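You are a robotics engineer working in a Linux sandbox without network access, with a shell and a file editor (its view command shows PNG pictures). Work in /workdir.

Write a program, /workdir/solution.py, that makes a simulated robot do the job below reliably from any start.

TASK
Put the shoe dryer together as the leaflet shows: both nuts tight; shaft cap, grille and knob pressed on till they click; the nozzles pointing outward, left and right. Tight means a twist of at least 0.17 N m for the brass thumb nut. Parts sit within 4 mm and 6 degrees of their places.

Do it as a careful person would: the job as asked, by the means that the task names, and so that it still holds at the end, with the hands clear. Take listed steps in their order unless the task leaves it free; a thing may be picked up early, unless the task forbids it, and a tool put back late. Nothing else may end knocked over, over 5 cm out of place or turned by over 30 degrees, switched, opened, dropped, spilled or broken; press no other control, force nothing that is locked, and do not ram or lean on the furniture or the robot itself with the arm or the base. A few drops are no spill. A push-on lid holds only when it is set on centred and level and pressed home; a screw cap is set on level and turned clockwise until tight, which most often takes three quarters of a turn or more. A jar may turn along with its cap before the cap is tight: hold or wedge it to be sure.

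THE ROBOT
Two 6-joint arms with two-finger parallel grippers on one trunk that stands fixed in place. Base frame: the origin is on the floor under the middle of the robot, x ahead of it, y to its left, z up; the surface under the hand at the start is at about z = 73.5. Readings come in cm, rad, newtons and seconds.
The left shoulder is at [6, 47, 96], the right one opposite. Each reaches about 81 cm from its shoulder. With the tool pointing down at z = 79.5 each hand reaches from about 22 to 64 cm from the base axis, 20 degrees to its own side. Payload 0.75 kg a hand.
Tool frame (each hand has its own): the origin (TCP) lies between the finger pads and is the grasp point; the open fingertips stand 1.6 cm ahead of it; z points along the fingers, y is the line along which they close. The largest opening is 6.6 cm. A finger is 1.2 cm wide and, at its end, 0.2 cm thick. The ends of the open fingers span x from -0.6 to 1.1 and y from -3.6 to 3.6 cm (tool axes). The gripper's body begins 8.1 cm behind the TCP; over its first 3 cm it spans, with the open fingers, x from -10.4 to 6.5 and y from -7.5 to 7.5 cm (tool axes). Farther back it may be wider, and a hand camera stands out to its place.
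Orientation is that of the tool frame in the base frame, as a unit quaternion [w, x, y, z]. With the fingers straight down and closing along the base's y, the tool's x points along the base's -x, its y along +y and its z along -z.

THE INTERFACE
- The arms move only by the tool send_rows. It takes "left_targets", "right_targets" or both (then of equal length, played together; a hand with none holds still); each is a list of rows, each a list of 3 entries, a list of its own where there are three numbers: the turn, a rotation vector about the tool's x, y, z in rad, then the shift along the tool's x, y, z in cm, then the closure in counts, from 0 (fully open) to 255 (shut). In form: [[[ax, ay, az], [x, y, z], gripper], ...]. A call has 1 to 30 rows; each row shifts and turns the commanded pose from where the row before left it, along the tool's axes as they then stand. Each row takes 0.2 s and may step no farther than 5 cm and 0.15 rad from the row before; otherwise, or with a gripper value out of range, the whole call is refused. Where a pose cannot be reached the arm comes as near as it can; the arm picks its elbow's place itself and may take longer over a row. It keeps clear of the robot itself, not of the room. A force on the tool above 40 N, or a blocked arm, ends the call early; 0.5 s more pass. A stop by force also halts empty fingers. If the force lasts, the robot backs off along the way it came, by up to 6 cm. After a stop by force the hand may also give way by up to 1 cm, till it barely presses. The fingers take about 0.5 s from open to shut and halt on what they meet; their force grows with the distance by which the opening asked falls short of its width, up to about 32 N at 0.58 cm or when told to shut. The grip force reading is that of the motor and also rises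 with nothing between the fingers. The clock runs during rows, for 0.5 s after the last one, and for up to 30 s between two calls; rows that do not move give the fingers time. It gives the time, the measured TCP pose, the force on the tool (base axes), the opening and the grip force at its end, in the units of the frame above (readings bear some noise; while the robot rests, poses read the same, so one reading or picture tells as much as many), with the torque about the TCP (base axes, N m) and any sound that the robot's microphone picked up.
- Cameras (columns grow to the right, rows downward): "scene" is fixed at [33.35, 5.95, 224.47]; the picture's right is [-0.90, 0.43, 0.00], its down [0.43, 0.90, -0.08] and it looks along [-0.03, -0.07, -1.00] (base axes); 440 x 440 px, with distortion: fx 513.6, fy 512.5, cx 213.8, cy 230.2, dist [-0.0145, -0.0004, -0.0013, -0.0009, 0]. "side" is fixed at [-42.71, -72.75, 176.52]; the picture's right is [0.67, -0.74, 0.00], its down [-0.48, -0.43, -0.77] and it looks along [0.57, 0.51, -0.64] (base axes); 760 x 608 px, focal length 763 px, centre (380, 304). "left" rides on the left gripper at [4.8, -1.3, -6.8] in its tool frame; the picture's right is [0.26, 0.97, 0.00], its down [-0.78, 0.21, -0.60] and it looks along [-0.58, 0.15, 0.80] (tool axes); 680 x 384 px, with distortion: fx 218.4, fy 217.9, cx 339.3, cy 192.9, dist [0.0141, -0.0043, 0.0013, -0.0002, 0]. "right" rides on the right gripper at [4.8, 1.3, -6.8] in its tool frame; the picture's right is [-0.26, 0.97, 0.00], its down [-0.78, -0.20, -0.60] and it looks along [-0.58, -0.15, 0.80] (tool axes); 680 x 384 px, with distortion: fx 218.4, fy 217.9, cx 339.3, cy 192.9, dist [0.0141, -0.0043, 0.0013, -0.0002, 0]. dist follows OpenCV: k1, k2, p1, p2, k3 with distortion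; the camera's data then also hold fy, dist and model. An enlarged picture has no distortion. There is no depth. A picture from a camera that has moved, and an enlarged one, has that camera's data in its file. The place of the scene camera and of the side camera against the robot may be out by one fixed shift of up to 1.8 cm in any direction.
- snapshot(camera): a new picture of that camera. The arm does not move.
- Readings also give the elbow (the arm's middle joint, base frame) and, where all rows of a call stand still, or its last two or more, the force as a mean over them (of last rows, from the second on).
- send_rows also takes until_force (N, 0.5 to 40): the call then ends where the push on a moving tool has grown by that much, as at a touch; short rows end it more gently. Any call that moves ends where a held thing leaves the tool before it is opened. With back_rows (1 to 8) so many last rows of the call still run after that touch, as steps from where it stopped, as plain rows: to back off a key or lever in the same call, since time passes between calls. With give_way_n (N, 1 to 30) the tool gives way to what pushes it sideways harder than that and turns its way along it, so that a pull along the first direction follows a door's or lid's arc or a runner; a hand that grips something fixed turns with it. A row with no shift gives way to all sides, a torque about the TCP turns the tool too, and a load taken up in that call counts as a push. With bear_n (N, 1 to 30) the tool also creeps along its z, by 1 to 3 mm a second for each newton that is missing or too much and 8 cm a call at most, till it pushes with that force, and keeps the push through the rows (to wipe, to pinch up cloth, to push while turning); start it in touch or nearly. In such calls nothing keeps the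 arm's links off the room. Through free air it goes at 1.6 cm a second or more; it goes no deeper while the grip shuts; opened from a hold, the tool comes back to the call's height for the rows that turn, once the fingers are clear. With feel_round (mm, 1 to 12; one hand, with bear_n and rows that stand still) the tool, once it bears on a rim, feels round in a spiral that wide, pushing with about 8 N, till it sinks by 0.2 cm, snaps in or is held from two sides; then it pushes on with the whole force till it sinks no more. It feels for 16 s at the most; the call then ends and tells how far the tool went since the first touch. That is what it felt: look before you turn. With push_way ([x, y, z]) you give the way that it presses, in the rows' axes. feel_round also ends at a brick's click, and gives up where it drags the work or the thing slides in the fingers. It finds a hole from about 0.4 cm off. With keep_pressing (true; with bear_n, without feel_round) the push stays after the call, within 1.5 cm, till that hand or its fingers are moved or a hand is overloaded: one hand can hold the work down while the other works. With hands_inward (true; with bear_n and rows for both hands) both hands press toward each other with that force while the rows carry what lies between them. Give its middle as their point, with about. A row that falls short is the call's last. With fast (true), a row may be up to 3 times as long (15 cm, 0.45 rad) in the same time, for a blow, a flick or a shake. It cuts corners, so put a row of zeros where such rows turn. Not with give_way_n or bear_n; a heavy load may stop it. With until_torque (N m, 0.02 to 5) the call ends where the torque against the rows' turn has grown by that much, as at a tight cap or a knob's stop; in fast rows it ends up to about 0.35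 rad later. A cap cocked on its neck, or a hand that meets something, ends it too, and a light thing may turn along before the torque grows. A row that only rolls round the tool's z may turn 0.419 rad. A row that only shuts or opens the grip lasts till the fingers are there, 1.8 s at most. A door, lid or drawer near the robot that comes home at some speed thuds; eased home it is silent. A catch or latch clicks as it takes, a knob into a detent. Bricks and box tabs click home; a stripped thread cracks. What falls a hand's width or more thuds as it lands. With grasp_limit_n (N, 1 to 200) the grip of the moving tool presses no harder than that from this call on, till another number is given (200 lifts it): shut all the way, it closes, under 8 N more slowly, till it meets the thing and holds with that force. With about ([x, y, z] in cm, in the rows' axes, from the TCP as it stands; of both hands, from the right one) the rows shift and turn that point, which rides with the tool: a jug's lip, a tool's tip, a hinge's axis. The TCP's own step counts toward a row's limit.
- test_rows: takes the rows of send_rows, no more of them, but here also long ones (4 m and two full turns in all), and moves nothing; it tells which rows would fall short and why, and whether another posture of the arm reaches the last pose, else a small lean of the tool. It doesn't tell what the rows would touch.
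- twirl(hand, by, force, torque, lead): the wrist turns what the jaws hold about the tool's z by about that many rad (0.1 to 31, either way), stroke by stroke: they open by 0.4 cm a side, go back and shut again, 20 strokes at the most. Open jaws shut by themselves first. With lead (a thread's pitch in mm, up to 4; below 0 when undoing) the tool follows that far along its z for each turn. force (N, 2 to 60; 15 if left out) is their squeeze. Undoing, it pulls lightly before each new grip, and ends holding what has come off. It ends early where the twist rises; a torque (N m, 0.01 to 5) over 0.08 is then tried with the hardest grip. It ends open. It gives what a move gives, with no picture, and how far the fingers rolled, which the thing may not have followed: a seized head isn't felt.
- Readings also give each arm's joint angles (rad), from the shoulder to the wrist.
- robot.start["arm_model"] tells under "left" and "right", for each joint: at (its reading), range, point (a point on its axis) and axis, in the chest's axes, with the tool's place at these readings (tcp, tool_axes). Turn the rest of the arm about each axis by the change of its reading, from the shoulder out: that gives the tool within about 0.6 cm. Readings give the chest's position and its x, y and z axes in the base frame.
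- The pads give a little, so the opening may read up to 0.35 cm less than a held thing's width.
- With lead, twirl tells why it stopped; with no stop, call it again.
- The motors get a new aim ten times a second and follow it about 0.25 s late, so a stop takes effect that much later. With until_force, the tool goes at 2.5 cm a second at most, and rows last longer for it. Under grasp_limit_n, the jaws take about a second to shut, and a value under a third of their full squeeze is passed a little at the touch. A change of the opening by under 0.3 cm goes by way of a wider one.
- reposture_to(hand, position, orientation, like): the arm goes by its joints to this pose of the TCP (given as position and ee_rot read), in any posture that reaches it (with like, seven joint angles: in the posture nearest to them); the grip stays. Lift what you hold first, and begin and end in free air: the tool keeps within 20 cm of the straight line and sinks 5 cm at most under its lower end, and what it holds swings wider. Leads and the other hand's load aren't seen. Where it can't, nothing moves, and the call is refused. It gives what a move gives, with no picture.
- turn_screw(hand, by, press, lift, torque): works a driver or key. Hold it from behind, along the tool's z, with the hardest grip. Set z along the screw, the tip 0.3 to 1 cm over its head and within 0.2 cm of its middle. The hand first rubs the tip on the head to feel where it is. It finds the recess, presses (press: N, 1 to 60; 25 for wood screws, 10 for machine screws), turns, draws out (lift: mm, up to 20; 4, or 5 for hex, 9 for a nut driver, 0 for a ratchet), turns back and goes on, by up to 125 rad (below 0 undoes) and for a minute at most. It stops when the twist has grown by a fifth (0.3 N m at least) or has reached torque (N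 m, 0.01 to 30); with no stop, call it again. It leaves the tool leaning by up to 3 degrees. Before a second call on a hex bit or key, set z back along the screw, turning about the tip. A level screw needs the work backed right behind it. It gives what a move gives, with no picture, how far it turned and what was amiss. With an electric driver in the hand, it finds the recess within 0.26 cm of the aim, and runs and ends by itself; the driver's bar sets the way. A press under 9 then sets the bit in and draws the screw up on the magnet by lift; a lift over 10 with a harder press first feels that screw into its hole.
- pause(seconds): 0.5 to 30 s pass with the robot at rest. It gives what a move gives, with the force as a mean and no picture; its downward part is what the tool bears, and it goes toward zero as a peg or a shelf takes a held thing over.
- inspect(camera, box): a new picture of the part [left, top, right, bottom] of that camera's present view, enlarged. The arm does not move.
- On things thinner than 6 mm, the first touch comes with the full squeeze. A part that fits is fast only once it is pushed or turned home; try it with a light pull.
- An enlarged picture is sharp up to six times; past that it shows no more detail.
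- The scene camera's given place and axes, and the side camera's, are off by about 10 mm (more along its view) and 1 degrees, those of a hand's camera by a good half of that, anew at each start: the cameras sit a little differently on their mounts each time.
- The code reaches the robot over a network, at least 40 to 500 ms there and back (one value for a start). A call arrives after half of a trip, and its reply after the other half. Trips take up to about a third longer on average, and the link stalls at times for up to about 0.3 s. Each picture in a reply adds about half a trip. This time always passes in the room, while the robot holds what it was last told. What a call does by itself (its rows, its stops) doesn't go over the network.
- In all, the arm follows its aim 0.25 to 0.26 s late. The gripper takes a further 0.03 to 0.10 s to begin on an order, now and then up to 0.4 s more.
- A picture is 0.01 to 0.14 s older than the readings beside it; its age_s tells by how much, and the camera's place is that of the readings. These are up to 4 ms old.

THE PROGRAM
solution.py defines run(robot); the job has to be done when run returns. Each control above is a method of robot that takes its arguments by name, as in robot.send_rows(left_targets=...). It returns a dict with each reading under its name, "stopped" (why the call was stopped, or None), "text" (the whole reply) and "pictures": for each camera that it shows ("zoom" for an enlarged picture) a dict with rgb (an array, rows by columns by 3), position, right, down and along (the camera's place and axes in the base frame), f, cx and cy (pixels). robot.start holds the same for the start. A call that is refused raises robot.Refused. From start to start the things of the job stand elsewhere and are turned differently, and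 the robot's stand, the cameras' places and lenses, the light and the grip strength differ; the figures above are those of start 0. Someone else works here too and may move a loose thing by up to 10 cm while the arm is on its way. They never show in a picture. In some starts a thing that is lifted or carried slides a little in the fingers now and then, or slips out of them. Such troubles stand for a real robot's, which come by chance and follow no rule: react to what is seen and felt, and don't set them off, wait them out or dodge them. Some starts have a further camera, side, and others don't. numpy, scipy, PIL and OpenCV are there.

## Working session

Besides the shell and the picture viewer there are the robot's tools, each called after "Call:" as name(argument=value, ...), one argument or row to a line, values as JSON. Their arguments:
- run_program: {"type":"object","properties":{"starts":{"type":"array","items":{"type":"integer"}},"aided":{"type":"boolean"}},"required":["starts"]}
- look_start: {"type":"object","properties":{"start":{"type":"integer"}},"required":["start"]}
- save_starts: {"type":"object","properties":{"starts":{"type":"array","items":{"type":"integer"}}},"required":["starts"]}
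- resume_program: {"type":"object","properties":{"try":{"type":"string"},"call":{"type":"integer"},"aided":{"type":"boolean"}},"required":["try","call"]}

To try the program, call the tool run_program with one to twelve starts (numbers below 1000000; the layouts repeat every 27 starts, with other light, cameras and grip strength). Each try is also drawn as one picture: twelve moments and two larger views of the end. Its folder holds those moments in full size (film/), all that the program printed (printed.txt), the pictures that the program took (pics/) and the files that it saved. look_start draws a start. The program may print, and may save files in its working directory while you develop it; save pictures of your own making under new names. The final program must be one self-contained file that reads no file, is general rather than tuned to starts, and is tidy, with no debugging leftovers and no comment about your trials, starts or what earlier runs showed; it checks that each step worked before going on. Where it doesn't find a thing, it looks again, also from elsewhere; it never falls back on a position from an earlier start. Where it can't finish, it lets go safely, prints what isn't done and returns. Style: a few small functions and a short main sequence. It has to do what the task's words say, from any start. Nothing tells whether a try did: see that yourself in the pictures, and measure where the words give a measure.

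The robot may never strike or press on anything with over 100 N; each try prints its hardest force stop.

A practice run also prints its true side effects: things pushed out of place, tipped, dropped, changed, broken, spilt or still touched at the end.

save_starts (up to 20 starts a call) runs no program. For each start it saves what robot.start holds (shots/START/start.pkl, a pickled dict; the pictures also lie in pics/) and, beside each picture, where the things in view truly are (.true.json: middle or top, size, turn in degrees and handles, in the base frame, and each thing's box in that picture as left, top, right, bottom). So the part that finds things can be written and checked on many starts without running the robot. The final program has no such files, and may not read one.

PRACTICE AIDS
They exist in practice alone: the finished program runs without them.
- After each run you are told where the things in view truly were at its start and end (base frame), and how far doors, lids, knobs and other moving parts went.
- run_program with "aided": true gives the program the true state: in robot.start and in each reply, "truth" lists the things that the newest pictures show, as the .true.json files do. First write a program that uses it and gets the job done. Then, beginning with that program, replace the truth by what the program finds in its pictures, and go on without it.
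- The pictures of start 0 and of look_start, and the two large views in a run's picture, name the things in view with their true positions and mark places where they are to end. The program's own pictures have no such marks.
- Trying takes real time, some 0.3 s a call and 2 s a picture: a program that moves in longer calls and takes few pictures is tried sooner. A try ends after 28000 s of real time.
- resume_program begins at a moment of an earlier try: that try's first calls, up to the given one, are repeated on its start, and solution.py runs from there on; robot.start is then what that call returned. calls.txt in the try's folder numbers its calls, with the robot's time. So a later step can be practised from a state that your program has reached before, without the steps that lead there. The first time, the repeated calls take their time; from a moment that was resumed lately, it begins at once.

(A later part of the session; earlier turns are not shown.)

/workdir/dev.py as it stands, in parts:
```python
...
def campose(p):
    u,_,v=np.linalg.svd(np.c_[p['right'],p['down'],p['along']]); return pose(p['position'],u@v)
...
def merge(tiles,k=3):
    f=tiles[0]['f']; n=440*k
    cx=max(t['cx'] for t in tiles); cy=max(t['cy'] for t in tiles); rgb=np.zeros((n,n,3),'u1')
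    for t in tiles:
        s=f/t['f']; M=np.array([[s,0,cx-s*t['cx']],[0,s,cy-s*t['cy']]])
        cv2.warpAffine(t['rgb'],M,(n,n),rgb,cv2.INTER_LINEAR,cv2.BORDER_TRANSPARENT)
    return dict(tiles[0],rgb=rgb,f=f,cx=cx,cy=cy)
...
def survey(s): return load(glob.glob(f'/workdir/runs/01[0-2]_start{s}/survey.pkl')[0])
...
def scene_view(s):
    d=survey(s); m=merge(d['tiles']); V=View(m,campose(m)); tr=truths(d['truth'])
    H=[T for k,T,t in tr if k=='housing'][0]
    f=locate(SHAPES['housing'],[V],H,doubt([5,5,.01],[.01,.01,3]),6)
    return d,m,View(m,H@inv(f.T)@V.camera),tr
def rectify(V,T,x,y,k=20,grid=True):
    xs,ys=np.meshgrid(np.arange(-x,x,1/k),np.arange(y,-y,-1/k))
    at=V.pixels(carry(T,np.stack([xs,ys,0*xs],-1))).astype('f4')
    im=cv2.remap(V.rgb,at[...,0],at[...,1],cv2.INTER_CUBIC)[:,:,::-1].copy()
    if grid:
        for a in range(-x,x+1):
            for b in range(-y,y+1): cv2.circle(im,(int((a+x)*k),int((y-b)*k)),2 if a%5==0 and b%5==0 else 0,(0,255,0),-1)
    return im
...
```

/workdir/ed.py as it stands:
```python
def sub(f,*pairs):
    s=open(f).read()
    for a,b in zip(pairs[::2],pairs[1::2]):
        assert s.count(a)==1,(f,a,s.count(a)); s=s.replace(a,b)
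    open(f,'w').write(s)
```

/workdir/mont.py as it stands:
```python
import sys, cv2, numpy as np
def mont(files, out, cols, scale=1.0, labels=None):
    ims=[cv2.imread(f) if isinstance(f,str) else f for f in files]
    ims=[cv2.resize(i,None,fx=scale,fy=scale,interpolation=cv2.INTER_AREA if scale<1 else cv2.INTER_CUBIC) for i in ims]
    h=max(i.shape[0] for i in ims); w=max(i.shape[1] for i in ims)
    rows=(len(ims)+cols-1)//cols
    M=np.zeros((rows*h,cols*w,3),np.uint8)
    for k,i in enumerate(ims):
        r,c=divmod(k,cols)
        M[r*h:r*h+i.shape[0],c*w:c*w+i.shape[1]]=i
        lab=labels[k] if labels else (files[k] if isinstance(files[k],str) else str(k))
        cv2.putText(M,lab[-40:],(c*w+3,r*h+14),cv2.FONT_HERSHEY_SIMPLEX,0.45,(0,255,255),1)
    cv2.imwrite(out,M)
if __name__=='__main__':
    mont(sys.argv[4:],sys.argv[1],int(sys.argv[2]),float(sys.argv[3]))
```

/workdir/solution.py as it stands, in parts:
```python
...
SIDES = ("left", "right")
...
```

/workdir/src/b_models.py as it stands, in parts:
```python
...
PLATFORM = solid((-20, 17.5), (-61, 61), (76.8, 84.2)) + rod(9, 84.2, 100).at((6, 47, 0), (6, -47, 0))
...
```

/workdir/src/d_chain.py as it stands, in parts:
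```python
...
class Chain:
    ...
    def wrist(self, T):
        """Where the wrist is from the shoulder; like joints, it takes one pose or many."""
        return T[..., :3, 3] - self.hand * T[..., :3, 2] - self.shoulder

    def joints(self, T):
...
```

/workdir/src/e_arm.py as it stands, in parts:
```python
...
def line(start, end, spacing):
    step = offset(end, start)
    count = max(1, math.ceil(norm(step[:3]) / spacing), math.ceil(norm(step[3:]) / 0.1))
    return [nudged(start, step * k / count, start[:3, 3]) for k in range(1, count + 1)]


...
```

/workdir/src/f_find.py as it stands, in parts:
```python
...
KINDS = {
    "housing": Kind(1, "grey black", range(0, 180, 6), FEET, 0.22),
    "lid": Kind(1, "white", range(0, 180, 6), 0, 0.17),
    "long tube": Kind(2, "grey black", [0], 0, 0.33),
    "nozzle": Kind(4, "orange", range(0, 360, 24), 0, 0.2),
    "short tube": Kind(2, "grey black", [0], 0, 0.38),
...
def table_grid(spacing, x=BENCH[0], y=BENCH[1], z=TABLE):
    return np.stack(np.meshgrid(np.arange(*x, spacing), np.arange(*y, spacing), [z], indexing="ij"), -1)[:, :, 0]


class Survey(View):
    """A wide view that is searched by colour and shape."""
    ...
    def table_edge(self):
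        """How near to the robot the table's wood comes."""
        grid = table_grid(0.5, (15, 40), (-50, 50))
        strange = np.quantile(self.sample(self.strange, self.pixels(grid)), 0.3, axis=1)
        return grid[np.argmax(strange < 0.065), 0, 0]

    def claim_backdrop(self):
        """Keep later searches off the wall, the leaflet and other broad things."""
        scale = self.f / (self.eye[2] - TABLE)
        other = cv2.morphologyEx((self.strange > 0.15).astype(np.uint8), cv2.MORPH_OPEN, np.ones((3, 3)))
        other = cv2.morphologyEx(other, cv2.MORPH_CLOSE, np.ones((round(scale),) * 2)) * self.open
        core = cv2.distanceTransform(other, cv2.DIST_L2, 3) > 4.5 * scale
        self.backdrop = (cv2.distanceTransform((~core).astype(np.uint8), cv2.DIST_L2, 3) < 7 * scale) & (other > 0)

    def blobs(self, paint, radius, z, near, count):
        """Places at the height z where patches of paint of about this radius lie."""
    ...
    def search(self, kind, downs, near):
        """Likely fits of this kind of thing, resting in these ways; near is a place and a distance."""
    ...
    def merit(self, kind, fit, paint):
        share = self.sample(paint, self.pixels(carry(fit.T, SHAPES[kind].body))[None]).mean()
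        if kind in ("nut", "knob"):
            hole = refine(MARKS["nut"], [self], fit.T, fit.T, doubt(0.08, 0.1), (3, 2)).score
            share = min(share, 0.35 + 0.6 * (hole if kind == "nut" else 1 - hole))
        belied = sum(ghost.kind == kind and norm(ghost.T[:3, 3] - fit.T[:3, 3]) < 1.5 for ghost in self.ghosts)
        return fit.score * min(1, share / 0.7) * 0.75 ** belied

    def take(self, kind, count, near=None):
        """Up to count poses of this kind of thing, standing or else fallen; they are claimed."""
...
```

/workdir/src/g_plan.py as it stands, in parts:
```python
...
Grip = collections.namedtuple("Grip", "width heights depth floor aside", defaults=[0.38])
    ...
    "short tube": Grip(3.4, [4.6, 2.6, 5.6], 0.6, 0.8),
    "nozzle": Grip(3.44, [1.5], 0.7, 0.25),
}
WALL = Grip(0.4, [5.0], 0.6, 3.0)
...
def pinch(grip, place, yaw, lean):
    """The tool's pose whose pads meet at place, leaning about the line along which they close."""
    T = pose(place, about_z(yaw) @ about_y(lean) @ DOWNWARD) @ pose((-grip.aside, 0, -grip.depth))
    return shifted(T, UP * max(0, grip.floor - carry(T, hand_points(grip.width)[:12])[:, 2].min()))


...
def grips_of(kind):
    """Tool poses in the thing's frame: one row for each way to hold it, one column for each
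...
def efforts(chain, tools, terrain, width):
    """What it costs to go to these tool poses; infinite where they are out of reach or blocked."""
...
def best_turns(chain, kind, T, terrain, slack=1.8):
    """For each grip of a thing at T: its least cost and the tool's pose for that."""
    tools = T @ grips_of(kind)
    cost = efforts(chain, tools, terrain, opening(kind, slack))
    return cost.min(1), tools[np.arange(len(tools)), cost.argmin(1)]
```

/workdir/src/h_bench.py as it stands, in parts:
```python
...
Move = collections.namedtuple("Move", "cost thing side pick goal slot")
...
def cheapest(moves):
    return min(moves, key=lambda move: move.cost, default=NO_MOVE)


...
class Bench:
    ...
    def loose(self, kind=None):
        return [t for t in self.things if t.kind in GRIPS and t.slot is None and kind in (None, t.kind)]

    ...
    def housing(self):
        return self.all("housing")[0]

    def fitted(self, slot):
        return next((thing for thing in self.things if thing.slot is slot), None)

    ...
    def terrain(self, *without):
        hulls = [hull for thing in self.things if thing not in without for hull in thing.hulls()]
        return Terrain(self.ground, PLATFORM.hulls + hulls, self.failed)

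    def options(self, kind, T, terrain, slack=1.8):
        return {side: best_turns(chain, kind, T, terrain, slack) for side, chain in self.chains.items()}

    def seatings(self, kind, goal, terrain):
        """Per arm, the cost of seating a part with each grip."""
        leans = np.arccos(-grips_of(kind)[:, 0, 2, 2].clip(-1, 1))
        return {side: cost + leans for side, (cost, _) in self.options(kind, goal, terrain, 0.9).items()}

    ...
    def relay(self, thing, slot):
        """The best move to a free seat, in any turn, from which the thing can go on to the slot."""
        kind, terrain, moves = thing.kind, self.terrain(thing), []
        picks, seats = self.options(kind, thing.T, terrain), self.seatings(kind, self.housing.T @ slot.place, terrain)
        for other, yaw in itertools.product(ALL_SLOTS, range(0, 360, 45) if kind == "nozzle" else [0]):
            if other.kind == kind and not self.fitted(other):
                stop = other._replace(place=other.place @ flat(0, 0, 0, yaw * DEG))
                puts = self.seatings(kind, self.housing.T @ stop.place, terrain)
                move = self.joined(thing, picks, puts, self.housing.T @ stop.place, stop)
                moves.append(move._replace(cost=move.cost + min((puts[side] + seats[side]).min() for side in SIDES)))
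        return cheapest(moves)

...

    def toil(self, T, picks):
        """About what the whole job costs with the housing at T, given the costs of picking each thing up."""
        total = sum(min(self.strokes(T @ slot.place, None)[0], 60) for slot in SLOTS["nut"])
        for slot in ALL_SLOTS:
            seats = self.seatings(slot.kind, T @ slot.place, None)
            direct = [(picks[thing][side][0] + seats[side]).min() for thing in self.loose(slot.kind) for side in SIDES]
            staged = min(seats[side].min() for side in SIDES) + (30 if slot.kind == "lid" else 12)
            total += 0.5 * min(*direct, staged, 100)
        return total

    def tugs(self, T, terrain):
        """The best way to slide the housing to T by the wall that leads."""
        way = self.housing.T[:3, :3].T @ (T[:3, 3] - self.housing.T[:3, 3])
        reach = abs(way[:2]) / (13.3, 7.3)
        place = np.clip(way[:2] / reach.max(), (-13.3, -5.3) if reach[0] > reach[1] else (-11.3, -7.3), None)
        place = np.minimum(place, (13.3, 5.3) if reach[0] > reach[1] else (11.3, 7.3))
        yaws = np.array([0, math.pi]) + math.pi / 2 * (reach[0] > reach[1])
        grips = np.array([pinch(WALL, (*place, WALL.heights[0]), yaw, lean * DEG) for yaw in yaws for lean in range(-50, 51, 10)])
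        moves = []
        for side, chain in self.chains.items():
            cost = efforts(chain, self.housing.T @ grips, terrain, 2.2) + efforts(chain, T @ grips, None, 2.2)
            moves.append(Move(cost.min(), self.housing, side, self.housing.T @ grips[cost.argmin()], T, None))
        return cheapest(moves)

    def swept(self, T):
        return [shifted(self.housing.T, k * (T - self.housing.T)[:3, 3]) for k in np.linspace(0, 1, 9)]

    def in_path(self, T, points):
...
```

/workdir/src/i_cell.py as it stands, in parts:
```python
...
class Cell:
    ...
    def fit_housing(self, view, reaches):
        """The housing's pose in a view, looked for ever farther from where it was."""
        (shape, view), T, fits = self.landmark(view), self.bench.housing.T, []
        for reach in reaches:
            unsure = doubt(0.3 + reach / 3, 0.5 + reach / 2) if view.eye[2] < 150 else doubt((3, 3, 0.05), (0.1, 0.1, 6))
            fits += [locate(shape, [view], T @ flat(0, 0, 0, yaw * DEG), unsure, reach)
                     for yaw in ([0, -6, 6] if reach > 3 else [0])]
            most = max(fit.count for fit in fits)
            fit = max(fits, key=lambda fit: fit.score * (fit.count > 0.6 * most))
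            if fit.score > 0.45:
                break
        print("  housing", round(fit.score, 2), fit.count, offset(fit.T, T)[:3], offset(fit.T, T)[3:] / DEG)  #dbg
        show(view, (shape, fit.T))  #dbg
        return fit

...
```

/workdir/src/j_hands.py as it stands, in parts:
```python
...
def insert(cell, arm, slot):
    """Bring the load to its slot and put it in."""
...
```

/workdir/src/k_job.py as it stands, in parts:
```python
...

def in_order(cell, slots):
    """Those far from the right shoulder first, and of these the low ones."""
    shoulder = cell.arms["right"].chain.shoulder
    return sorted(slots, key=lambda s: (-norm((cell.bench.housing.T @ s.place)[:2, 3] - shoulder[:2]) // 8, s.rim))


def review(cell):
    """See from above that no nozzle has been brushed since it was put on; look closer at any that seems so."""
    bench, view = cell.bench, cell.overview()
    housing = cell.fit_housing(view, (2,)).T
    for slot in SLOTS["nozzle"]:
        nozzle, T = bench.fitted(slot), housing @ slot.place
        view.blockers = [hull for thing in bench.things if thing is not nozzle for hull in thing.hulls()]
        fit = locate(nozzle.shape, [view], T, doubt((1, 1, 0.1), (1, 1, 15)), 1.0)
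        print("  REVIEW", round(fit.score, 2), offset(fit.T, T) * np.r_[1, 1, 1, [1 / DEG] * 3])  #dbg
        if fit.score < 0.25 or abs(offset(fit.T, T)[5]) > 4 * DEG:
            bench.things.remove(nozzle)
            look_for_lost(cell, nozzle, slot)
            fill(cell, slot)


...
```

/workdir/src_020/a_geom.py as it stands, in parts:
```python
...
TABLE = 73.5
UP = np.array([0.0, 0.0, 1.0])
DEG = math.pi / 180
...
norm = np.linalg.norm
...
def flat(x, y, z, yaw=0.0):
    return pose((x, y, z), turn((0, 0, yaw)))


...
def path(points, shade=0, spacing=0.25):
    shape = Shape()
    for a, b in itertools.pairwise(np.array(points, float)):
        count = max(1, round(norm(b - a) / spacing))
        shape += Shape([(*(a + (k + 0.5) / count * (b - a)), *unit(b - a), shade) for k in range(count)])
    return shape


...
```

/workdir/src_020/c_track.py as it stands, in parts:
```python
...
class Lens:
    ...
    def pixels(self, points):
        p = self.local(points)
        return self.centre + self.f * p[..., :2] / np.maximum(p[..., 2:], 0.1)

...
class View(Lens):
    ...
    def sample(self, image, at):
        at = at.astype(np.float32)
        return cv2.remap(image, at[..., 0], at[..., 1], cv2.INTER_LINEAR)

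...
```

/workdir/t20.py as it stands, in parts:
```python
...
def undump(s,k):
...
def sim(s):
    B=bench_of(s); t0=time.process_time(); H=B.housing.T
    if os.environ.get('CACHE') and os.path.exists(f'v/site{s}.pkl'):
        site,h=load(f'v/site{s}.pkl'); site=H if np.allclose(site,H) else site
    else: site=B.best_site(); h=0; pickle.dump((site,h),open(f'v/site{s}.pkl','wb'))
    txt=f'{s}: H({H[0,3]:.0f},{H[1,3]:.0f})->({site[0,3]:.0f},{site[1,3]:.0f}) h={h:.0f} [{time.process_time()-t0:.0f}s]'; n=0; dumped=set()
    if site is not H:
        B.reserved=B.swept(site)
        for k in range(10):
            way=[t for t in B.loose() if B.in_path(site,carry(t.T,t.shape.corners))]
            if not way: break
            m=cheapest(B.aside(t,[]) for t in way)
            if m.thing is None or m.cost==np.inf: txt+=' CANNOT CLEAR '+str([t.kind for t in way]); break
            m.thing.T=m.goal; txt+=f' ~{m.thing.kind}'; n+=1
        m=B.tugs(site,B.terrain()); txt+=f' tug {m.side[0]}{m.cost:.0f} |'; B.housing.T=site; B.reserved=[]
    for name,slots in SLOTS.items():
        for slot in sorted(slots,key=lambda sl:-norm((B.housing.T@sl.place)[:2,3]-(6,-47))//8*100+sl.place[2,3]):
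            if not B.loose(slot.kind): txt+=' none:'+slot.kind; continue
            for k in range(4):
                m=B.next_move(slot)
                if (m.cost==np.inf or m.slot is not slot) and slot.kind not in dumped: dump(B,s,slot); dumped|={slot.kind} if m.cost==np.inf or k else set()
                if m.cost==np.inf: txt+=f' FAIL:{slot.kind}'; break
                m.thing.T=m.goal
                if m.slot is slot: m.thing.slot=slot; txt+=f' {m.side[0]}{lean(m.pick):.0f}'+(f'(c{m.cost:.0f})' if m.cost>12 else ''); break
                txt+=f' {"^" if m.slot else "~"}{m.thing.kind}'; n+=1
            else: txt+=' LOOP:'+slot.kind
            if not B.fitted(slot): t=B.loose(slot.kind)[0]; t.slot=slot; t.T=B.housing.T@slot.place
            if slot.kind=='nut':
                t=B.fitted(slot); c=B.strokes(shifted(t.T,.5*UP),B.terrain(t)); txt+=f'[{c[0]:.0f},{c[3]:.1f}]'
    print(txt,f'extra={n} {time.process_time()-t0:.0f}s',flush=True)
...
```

View /workdir/v/a.png

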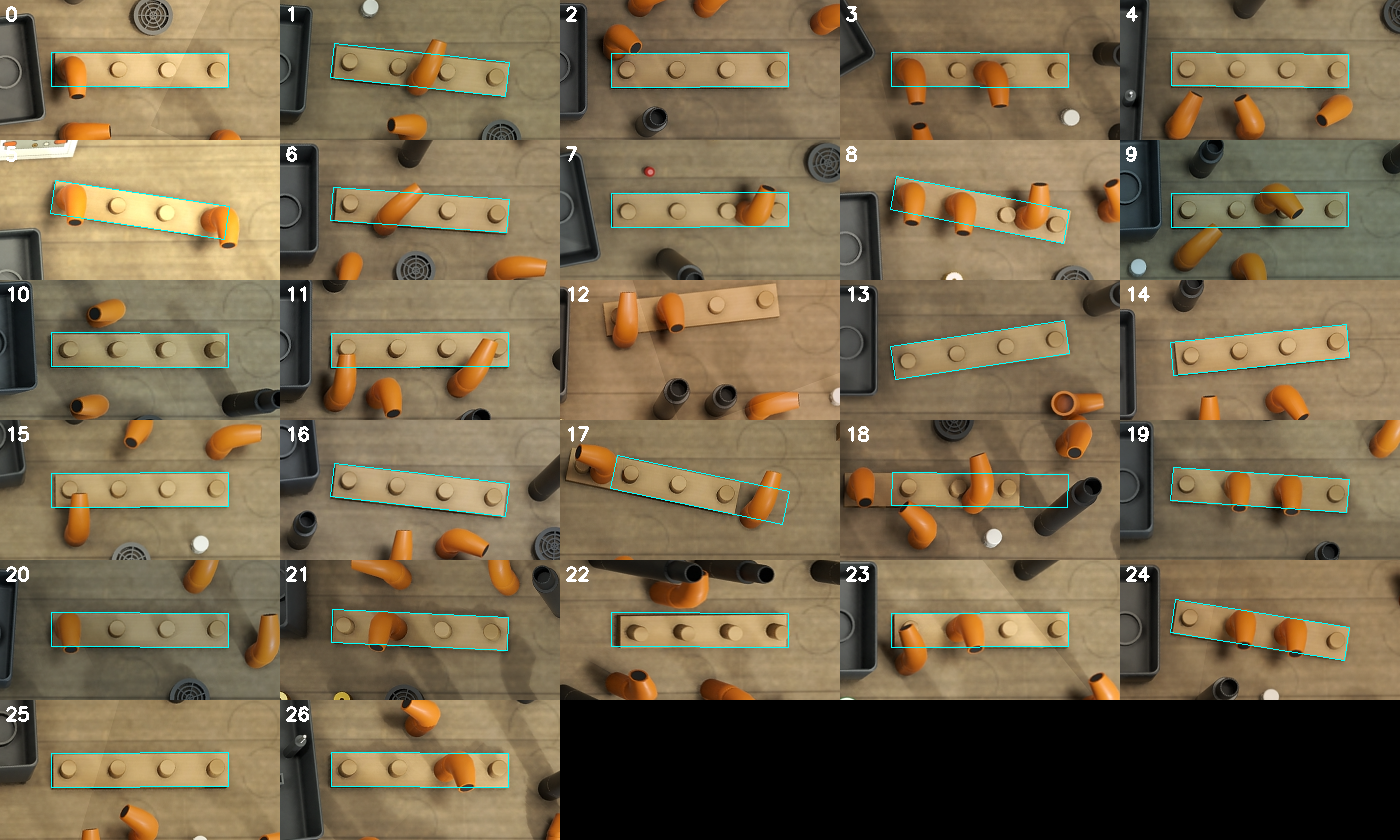

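```bash
cd /workdir; cat > /tmp/e1.py <<'E'
import sys; sys.path.insert(0,'/workdir')
from ed import sub
sub('src/f_find.py','''        if kind in ("nut", "knob"):
            hole''','''        if kind == "rack":
            share = 0.5 + 0.2 * share
        elif kind in ("nut", "knob"):
            hole''')
sub('src/g_plan.py','"nozzle": Grip(3.44, [1.5], 0.7, 0.25),','"nozzle": Grip(3.44, [1.6, 2.5], 0.7, 0.25),')
s=open('src/h_bench.py').read()
a=s.index('    def tugs'); b=s.index('    def swept')
s=s[:a]+'''    def tugs(self, T, terrain):
        """The best way to slide the housing to T by the wall that leads."""
        way = (self.housing.T[:3, :3].T @ (T[:3, 3] - self.housing.T[:3, 3]))[:2]
        walls, moves = np.array([13.3, 7.3]), []
        front = np.argmax(abs(way) / walls)
        along = np.eye(2)[1 - front]
        for aside in (0, -1.3, 1.3, -2.6, 2.6):
            place = np.clip(way * walls[front] / abs(way[front]) + aside * along, 2 * along - walls, walls - 2 * along)
            grips = np.array([pinch(WALL, (*place, WALL.heights[0]), (turns + (1 - front) / 2) * math.pi, lean * DEG)
                              for turns in (0, 1) for lean in range(-50, 51, 10)])
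            for side, chain in self.chains.items():
                cost = efforts(chain, self.housing.T @ grips, terrain, 2.2) + efforts(chain, T @ grips, None, 2.2)
                tool = self.housing.T @ grips[cost.argmin()]
                moves.append(Move(cost.min() + 2 * abs(aside), self.housing, side, tool, T, None))
        return cheapest(moves)

'''+s[b:]
a=s.index('    def toil')
s=s[:a]+'''    def in_order(self, slots):
        """Those far from the arm that brings the parts first, and of these the low ones."""
        y = sum(thing.T[1, 3] for thing in self.loose(slots[0].kind))
        shoulder = self.chains["left" if y > 0 else "right"].shoulder
        return sorted(slots, key=lambda s: (-norm((self.housing.T @ s.place)[:2, 3] - shoulder[:2]) // 8, s.rim))

'''+s[a:]
open('src/h_bench.py','w').write(s)
s=open('src/k_job.py').read()
a=s.index('def in_order'); b=s.index('def review')
s=s[:a]+s[b:]
s=s.replace('in_order(cell, slots)','cell.bench.in_order(slots)')
open('src/k_job.py','w').write(s)
sub('src/h_bench.py','''            if other.kind == kind and not self.fitted(other):
                stop = other._replace(place=other.place @ flat(0, 0, 0, yaw * DEG))
''','''            stop = other._replace(place=other.place @ flat(0, 0, 0, yaw * DEG))
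            if other.kind == kind and not self.fitted(other) and norm(self.housing.T @ stop.place - thing.T) > 0.6:
''')
sub('src/i_cell.py','[0, -6, 6] if reach > 3','[0, -6, 6, -12, 12] if reach > 3')
sub('t20.py',"sorted(slots,key=lambda sl:-norm((B.housing.T@sl.place)[:2,3]-(6,-47))//8*100+sl.place[2,3])","B.in_order(slots)")
E
python /tmp/e1.py; rm -f v/fail*; cat > t22.py <<'E'
from t20 import *
for a in sys.argv[1:]:
    s,k=a.split('_'); B,slot=undump(int(s),k); goal=B.housing.T@slot.place
    print(a,'goal',goal[:3,3],goal[:2,0])
    for t in B.loose(slot.kind):
        ter=B.terrain(t); p=B.options(t.kind,t.T,ter); p0=B.options(t.kind,t.T,None); se=B.seatings(t.kind,goal,ter); s0=B.seatings(t.kind,goal,None)
        print('  ',t.T[:3,3],round(t.T[2,2],2),*['%s pick %.1f(%d)/%.1f seat %.1f(%d)/%.1f(%d) both %.1f |'%(d[0],p[d][0].min(),np.isfinite(p[d][0]).sum(),p0[d][0].min(),se[d].min(),np.isfinite(se[d]).sum(),s0[d].min(),np.isfinite(s0[d]).sum(),(p[d][0]+se[d]).min()) for d in SIDES])
E
(python t18.py 17 12; python t20.py 1 7 10 12 17) > v/t20a.log 2>&1 & (python t18.py 18; python t20.py 13 4 15 18 21 ) > v/t20b.log 2>&1; wait; cat v/t20?.log; python t22.py $(ls v/fail* | sed 's/v.fail//;s/.pkl//')
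cat > t24.py <<'E'
from dev import *
d=survey(12); m=merge(d['tiles']); V=Survey(m,campose(m),PLATFORM.hulls)
im=V.rgb[:,:,::-1].copy(); k=im.copy(); k[V.masks['beech']>0]=(255,0,255); k[V.masks['yellow']>0]=(0,255,255); k[V.masks['glare']>0]=(255,255,0)
cv2.imwrite('v/a.png',np.hstack([im[200:1000,300:1200],k[200:1000,300:1200]]))
E
rm -f v/a.png; python t24.py
```

```text
17 22 ['nut 0.74', 'nut 0.74', 'knob 0.48', 'rack 0.38'] []
12 21 ['nut 0.69', 'knob 0.57', 'rack 0.38'] ['nut']
1: H(50,-9)->(40,-11) h=0 [12s] ~pot ~fan ~nozzle tug r4 | r0 r7 ~filter r22 ~filter r22 r7 r22 l30 r0[2,5.4] l22[2,5.4] r0 r15 r15 r22 r37 r30 r22 r16 r2 r46 extra=5 36s
7: H(43,1)->(33,3) h=0 [20s] tug l3 | l0 r0 l0 l0 l15 l0 l0 r15[2,5.4] l30[2,5.4] r0 r0 r37 r30 r0 l44 r38 r22 r18 FAIL:nozzle extra=0 26s
10: H(49,3)->(37,5) h=0 [17s] ~pot ~pot ~fan tug l6 | l7 r15 l0 l7 l0 r0 l0 l0[2,5.4] r7[2,5.4] r15 r44 r50 r37 l50 r57 r36 r44 r4 r23 extra=3 34s
12: H(45,2)->(45,2) h=0 [6s] FAIL:fan l15 l22 l0 l30 l0 l0 r30[inf,0.0] none:nut l15 l15 r57 r44 r44 r0 r58 r45 r22(c13) r13 extra=0 11s
17: H(44,6)->(36,4) h=0 [16s] ~short tube ~nozzle ~grille tug l6 | l0 l7 l0 l0 l15 l0 l0 l30[2,5.4] r22[2,5.4] l7 r0 r44 r37 r37 r7 r38 r49 r0 r5 extra=3 37s
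18 22 ['nut 0.83', 'nut 0.78', 'knob 0.68', 'rack 0.44'] []
13: H(44,6)->(38,8) h=0 [13s] ~nut ~fan tug l3 | l0 r30 l0 l0 l7 l7 l0 l0[2,5.4] l7[2,5.4] r37 r22 r65 l30 r7 r0 l22 ^nozzle l15 FAIL:nozzle r39 extra=3 29s
4: H(39,-9)->(39,-9) h=0 [8s] l22 l30 ^filter ^filter FAIL:filter FAIL:filter r0 l22 l22 r0[2,5.4] r7[2,5.4] r0 r7 r15 r0 r22 r0 r15 r1 r7 r20 extra=2 14s
15: H(50,-2)->(38,-4) h=0 [15s] ~long tube ~pot ~fan tug r8 | l22 r0 ^filter ^filter FAIL:filter FAIL:filter l0 r0 l7 l7[2,5.4] r7[4,5.4] r0 r15 r15 r30 r44 r0 r22 r16 r33 r44 extra=5 39s
18: H(54,1)->(36,1) h=0 [11s] ~pot ~cap ~pot ~nut ~nut ~fan tug l9 | l0 l0 l15 l0 l0 r0 l0 l7[4,5.4] r0[2,5.4] r0 r22 r37 r22 r50 r0 r37 r37 r2 r3 extra=6 57s
21: H(54,-3)->(36,-3) h=0 [13s] ~nut ~cap ~fan tug r9 | l7 r0 l15 l0 l30 l0 l0 r0[3,5.4] r0[2,5.4] r0 r7 r22 r30 r0 r37 r37 r25 r2 ^nozzle r15 extra=4 29s
12_fan goal [45.34  2.28 75.49] [-0.03 -1.  ]
   [61.57  3.89 73.5 ] 1.0 l pick inf(0)/3.4 seat 2.5(9)/0.8(22) both inf | r pick inf(0)/inf seat 3.9(6)/1.4(18) both inf |
13_noz goal [41.98 -1.72 92.01] [-0. -1.]
   [ 35.46 -32.55  78.95] -0.9 l pick inf(0)/inf seat 4.1(177)/1.1(208) both inf | r pick inf(0)/1.9 seat 3.8(142)/0.8(148) both inf |
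   [ 32.11 -35.08  73.47] 1.0 l pick inf(0)/inf seat 4.1(177)/1.1(208) both inf | r pick inf(0)/0.1 seat 3.8(142)/0.8(148) both inf |
15_fil goal [38.61 -8.58 74.09] [-0.99 -0.14]
   [37.44 -0.26 74.09] 1.0 l pick inf(0)/0.3 seat inf(0)/inf(0) both inf | r pick inf(0)/0.2 seat 5.0(7)/0.0(21) both inf |
   [27.33 36.82 74.1 ] 1.0 l pick 0.5(10)/0.1 seat inf(0)/inf(0) both inf | r pick inf(0)/inf seat 5.0(7)/0.0(21) both inf |
1_fil goal [40.02 -6.99 74.1 ] [ 1.   -0.07]
   [34.81 34.4  74.1 ] 1.0 l pick 0.4(11)/0.0 seat inf(0)/3.3(15) both inf | r pick inf(0)/inf seat 5.0(8)/0.0(23) both inf |
21_noz goal [ 32.02 -12.88  86.  ] [ 0.02 -1.  ]
   [ 33.58 -49.38  73.44] 1.0 l pick inf(0)/inf seat 4.4(82)/1.4(161) both inf | r pick 2.7(11)/0.2 seat 3.7(146)/0.0(325) both inf |
4_fil goal [43.36 -9.44 74.11] [-0.05 -1.  ]
   [31.25 31.87 74.1 ] 1.0 l pick 0.4(10)/0.0 seat inf(0)/3.4(13) both inf | r pick inf(0)/inf seat 5.0(7)/0.0(21) both inf |
   [34.97 -8.99 74.11] 1.0 l pick inf(0)/1.0 seat inf(0)/3.4(13) both inf | r pick inf(0)/0.0 seat 5.0(7)/0.0(21) both inf |
7_noz goal [30.56 -7.78 86.01] [ 0.19 -0.98]
   [ 71.5  -17.08  73.47] 1.0 l pick inf(0)/inf seat 4.1(86)/0.7(238) both inf | r pick inf(0)/inf seat 3.7(137)/0.0(306) both inf |
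```

View /workdir/v/a.png

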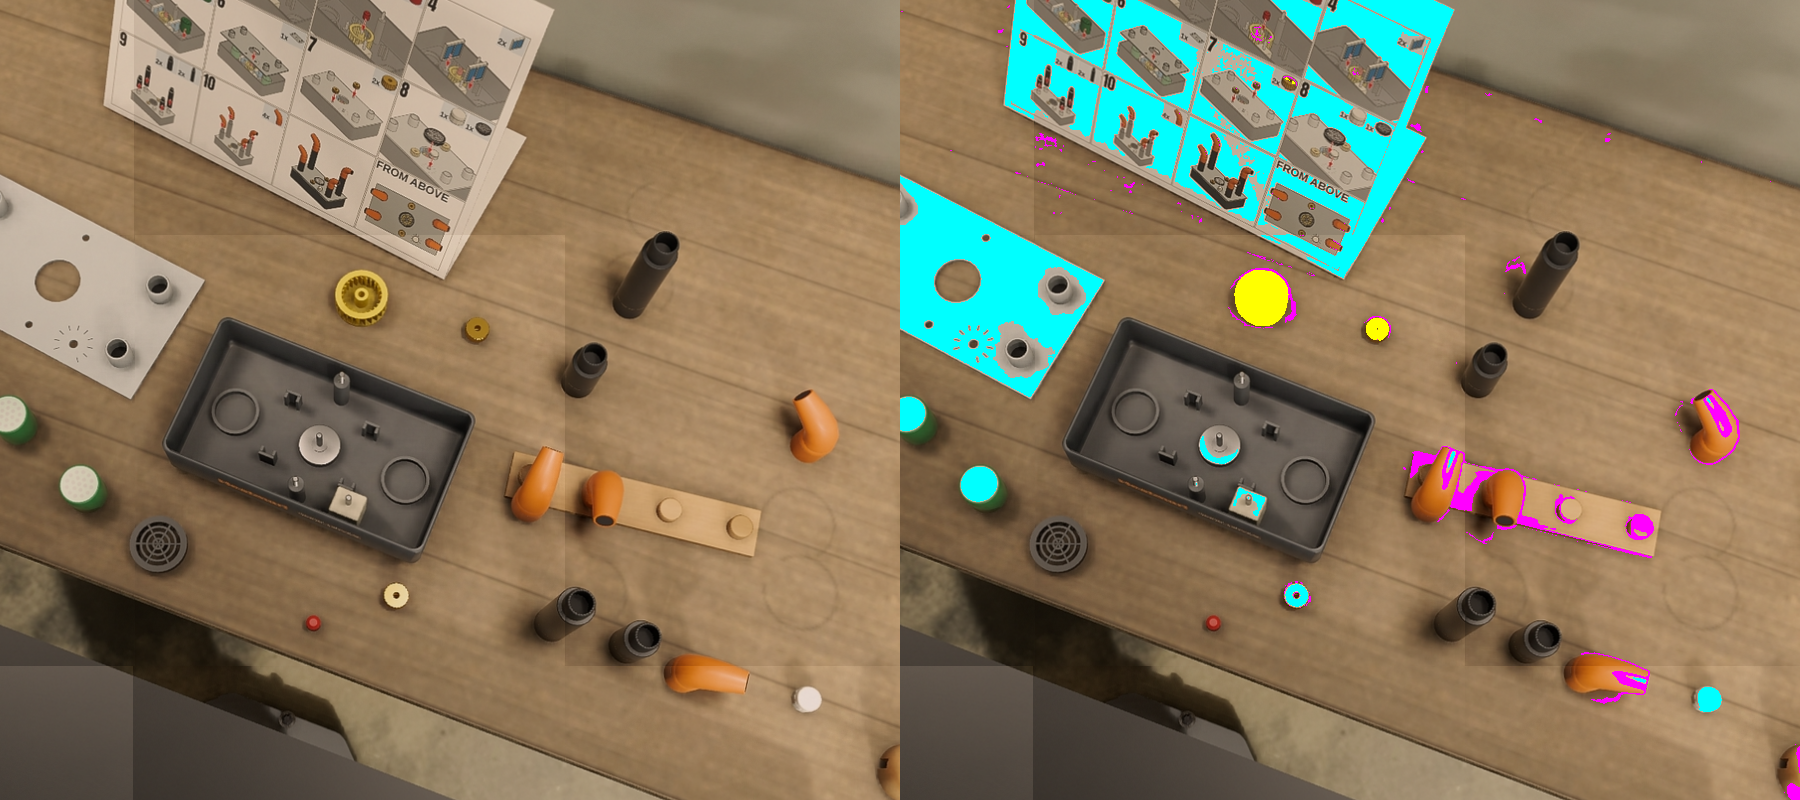

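```bash
cd /workdir; rm -f v/a.png; cat > t24.py <<'E'
from dev import *
ims=[]
for s in range(27):
    d,m,V0,tr=scene_view(s); V=Survey(m,V0.camera,PLATFORM.hulls); e=V.table_edge()
    grid = table_grid(0.5, (15, 40), (-50, 50))
    st = np.quantile(V.sample(V.strange, V.pixels(grid)), 0.3, axis=1)
    print(s,e,' '.join('%2d'%(100*x) for x in st[6:46:2]), 'minx %.0f'%min(t['centre'][0] for k,T,t in tr))
    im=rectify(V,flat(28,0,TABLE,-math.pi/2),55,14,4,False); cv2.line(im,(0,int((42-e)*4)),(60,int((42-e)*4)),(0,0,255)); cv2.putText(im,str(s),(5,20),0,.6,(255,255,255),2); ims.append(im)
cv2.imwrite('v/a.png',np.vstack([np.hstack(ims[i:i+3]) for i in range(0,len(ims),3)]))
E
python t24.py
```

```text
0 20.5 23 21 12  2  2  2  2  2  2  2  2  1  1  1  2  2  2  1  2  2 minx 26
1 25.0 33 31 11 10 10 10 10  3  1  1  1  1  1  1  1  1  1  1  1  1 minx 29
2 20.0 18 17  4  1  1  1  1  2  2  2  1  1  2  2  1  1  3  2  2  2 minx 23
3 25.5 18 19 19 19 19 19 19  9  1  1  1  1  1  1  1  2  1  1  1  1 minx 30
4 20.5 19 19  7  4  4  3  2  3  4  4  3  2  2  2  2  2  3  2  2  2 minx 20
5 25.0 21 20 20 20 19 19 19  6  1  1  1  1  1  2  2  1  1  1  2  1 minx 31
6 20.0 35 33  2  2  2  1  1  1  2  2  2  1  1  1  1  1  2  1  2  2 minx 26
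7 20.0 14 15  4  0  0  0  0  0  0  1  0  0  0  1  1  1  2  2  2  1 minx 27
8 25.0 16 16 16 16 15 15 15  6  0  0  0  0  0  0  1  1  1  1  1  1 minx 29
9 20.5 35 15 10  2  2  1  2  2  2  2  2  1  2  1  1  1  2  1  1  2 minx 24
10 26.0 23 23 22 20 21 20 19 19  4  3  3  3  3  4  3  3  3  3  2  2 minx 29
11 24.5 34 11 11 11 11 11 11  7  2  2  1  1  1  2  1  1  1  1  1  1 minx 32
12 25.0 19 16 14 14 13 13 13  2  1  1  2  2  2  1  2  1  1  2  2  2 minx 29
13 20.5 19 20  6  1  1  1  1  1  1  1  1  1  1  1  1  1  2  1  1  2 minx 25
14 25.0 32 10 10 10  8  9  8  4  1  1  1  0  1  1  1  1  1  1  1  0 minx 29
15 20.0 33 13  5  1  1  1  1  1  1  1  1  1  1  1  1  1  1  1  1  1 minx 25
16 25.0 34 34 10 10 10 10 11  3  2  1  1  1  1  2  2  1  1  1  1  1 minx 33
17 20.0 34 33  3  2  1  1  1  1  2  2  2  1  1  1  1  1  1  1  1  1 minx 23
18 25.0 34 17 17 16 16 15 15  4  2  2  1  2  2  2  2  2  2  2  2  2 minx 30
19 18.5 29  3  3  3  3  3  3  3  3  2  2  3  2  2  2  1  2  3  6  9 minx 20
20 20.5 20 20  7  4  3  2  3  3  4  3  3  3  3  3  2  2  4  2  3  3 minx 26
21 25.5 23 17 14 13 13 16 16  7  4  3  2  2  3  3  3  3  2  3  2  2 minx 30
22 21.0 14 14 13  3  0  0  0  0  1  0  0  0  0  1  1  1  2  2  1  1 minx 25
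23 20.5 25 20  8  3  2  1  2  2  2  2  2  2  2  2  2  2  2  3  3  3 minx 24
24 25.0 18 17 16 16 15 14 12  4  1  1  1  1  1  1  1  1  1  1  1  1 minx 31
25 29.5 32 26 13 13 12 12 12 11 11 11 11 10  2  1  1  1  1  1  1  1 minx 37
26 25.0 27  8  9 17 17 17 17  6  3  3  2  2  2  3  2  2  2  2  2  2 minx 30
```

View /workdir/v/a.png

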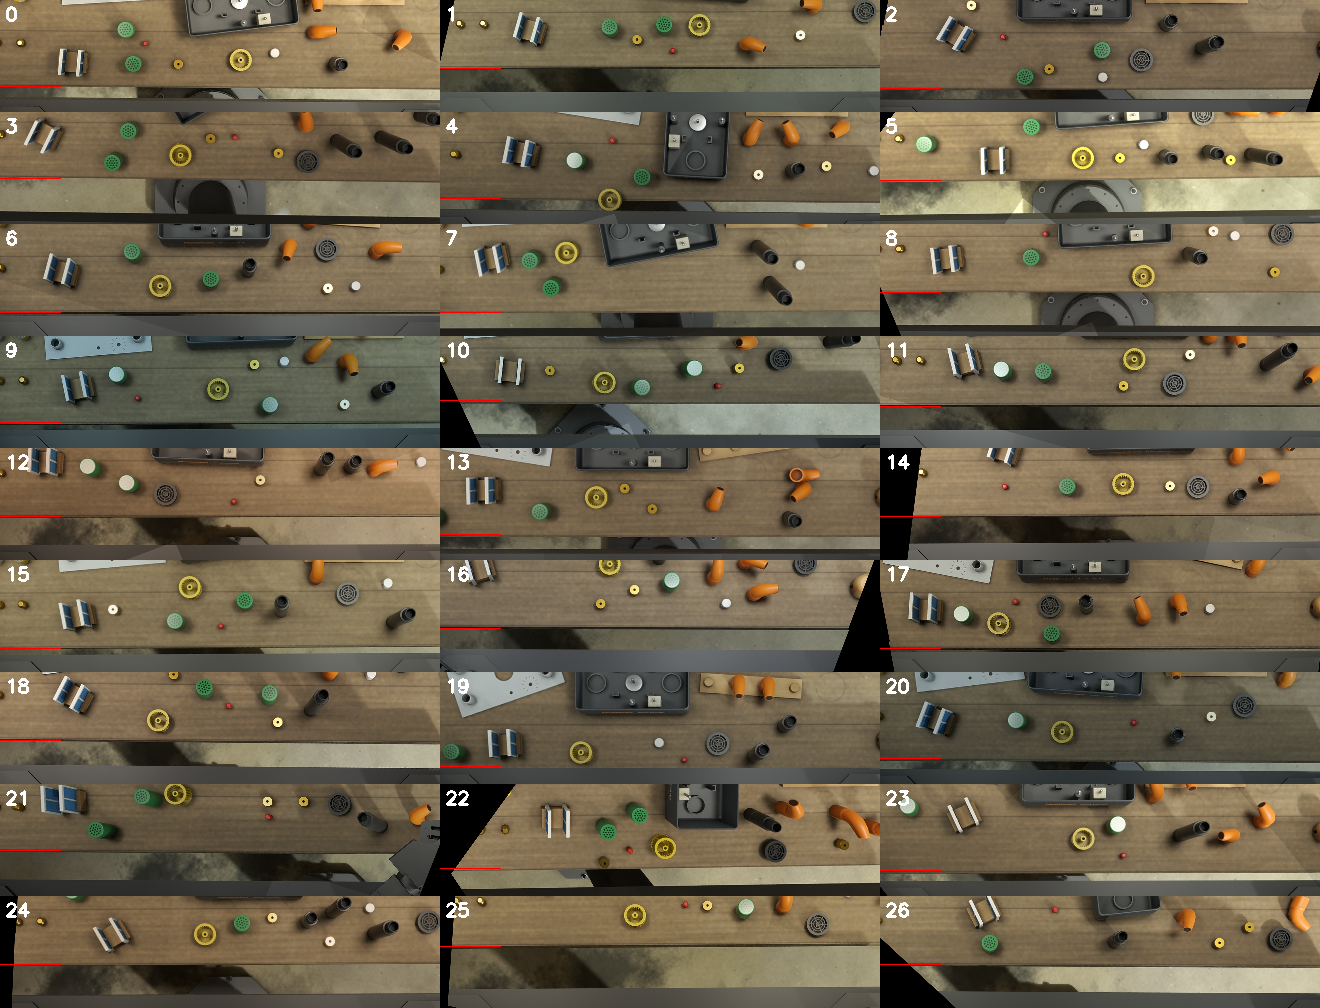

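```bash
cd /workdir; rm -f v/a.png; cat > t24.py <<'E'
from t20 import *
import io,contextlib
d,m,V0,tr=scene_view(12); V=Survey(m,V0.camera,PLATFORM.hulls); V.edge=V.table_edge()
for kind in KINDS:
    if kind=='nut': break
    with contextlib.redirect_stdout(io.StringIO()): V.take(kind,KINDS[kind].count)
    if kind=='lid': V.claim_backdrop()
paint=V.paint(KINDS['nut'].tints)
print([p[:2] for p in V.blobs(paint,1.0,74.3,None,13)])
for f in V.search('nut',[-UP],None): print(f.T[:3,3],round(f.score,2),round(V.merit('nut',f,paint),2))
im=V.rgb[:,:,::-1].copy(); im[V.backdrop]=(255,0,0); im[V.open==0]//=3; im[paint>0]=(0,0,255)
cv2.imwrite('v/a.png',cv2.resize(im,None,fx=.6,fy=.6))
# filter pick from the guides
B,slot=undump(4,'fil'); t=B.loose('filter')[1]; ter=B.terrain(t); c=B.chains['right']
for slack in (.9,1.2,1.5,1.8): print(slack,best_turns(c,'filter',t.T,ter,slack)[0])
B,slot=undump(7,'noz'); t=B.loose('nozzle')[0]; T=t.T@grips_of('nozzle')[:,0]; q=c.joints(T); far=norm(c.wrist(T),axis=1)
print(t.T)
for i in np.argsort(q[:,1])[:12]: print(q[i],far[i],lean(T[i]),T[i,:3,3])
B,slot=undump(13,'noz')
for t in B.loose('nozzle'):
    print(t.T, [min(v[0].min() for v in B.options('nozzle',t.T,ter).values()) for ter in (B.terrain(t),B.terrain(*B.loose()))])
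E
python t24.py
```

```text
[array([35.9, 60.8]), array([35.9, 54.8]), array([ 57.5, -58. ]), array([ 67.9, -61.6]), array([46.7, 53.6]), array([63.1, -8.4]), array([ 57.5, -60.8]), array([ 57.9, -63.6]), array([ 51.5, -58. ]), array([49.1, 58.8]), array([ 28.7, -64. ]), array([ 35.9, -68.8]), array([47.9, 62.8])]
[62.5  -8.46 73.5 ] 0.7 0.7
[35.54 60.37 73.5 ] 0.35 0.18
[48.82 57.99 73.5 ] 0.57 0.29
[35.94 54.36 73.5 ] 0.34 0.17
[48.79 64.74 73.5 ] 0.56 0.28
[47.91 56.03 73.5 ] 0.4 0.21
[47.76 62.62 73.5 ] 0.28 0.14
[46.62 53.34 73.5 ] 0.29 0.18
[ 57.52 -57.55  73.5 ] 0.2 0.1
[ 57.8  -59.11  73.5 ] 0.23 0.19
[ 67.81 -61.7   73.5 ] 0.12 0.06
[ 57.86 -58.33  73.5 ] 0.17 0.09
[ 57.24 -62.98  73.5 ] 0.17 0.09
[ 68.61 -60.38  73.5 ] 0.15 0.04
[ 26.02 -67.53  73.5 ] 0.13 0.07
0.9 [5.   5.22 5.46 5.67  inf  inf  inf  inf  inf  inf  inf  inf 5.22 5.46  inf  inf  inf  inf  inf  inf  inf  inf  inf]
1.2 [5.   5.22 5.46 5.67  inf  inf  inf  inf  inf  inf  inf  inf 5.22 5.46  inf  inf  inf  inf  inf  inf  inf  inf  inf]
1.5 [inf inf inf inf inf inf inf inf inf inf inf inf inf inf inf inf inf inf inf inf inf inf inf]
1.8 [inf inf inf inf inf inf inf inf inf inf inf inf inf inf inf inf inf inf inf inf inf inf inf]
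[[ -0.92  -0.4    0.01  71.5 ]
 [  0.4   -0.91   0.04 -17.08]
 [ -0.01   0.04   1.    73.47]
 [  0.     0.     0.     1.  ]]
[0.36 1.17 1.05 2.2  0.28 0.78] 55.19624236179804 63.34936369418759 [ 70.87 -17.49  75.04]
[ 0.46  1.19  1.12 -2.94  0.47 -0.19] 54.206913958436125 73.79224461964743 [ 70.8  -17.27  75.8 ]
[ 0.45  1.2   1.1  -2.94  0.46  2.95] 54.437736595656474 73.79224461964745 [ 70.98 -17.21  75.63]
[0.36 1.2  1.09 2.57 0.49 0.41] 54.64815204571535 73.34540286811166 [ 70.9  -17.45  75.81]
[ 0.36  1.21  1.07  2.56  0.48 -2.72] 54.87282850170032 73.34540286811168 [ 71.05 -17.34  75.63]
[ 0.45  1.21  1.1  -2.94  0.47 -0.19] 54.43582363178209 73.79224461964743 [ 70.79 -17.31  74.9 ]
[0.36 1.23 1.07 2.57 0.49 0.41] 54.87522114383513 73.34540286811166 [ 70.89 -17.49  74.91]
[0.3  1.24 0.79 1.14 0.52 1.67] 57.906115286461834 55.01533216339077 [ 71.02 -17.64  75.16]
[ 0.29  1.25  0.85  1.53  0.53 -1.84] 57.36255737618491 63.01361700258099 [ 71.22 -17.37  75.73]
[ 0.55  1.25  1.   -2.24  0.56  2.41] 55.78423990074424 74.3212261618741 [ 70.95 -17.06  75.62]
[0.28 1.25 0.86 1.56 0.53 1.26] 57.22888897611794 63.01361700258098 [ 71.02 -17.64  75.05]
[ 0.55  1.26  1.   -2.25  0.57 -0.71] 55.79554187971047 74.32122616187408 [ 70.74 -17.11  74.89]
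[[  0.17  -0.98  -0.06  35.46]
 [ -0.9   -0.12  -0.42 -32.55]
 [  0.41   0.13  -0.9   78.95]
 [  0.     0.     0.     1.  ]] [np.float64(inf), np.float64(3.5902785570798024)]
[[ -0.58  -0.82   0.03  32.11]
 [  0.82  -0.58   0.02 -35.08]
 [ -0.     0.04   1.    73.47]
 [  0.     0.     0.     1.  ]] [np.float64(inf), np.float64(0.473633680829274)]
```

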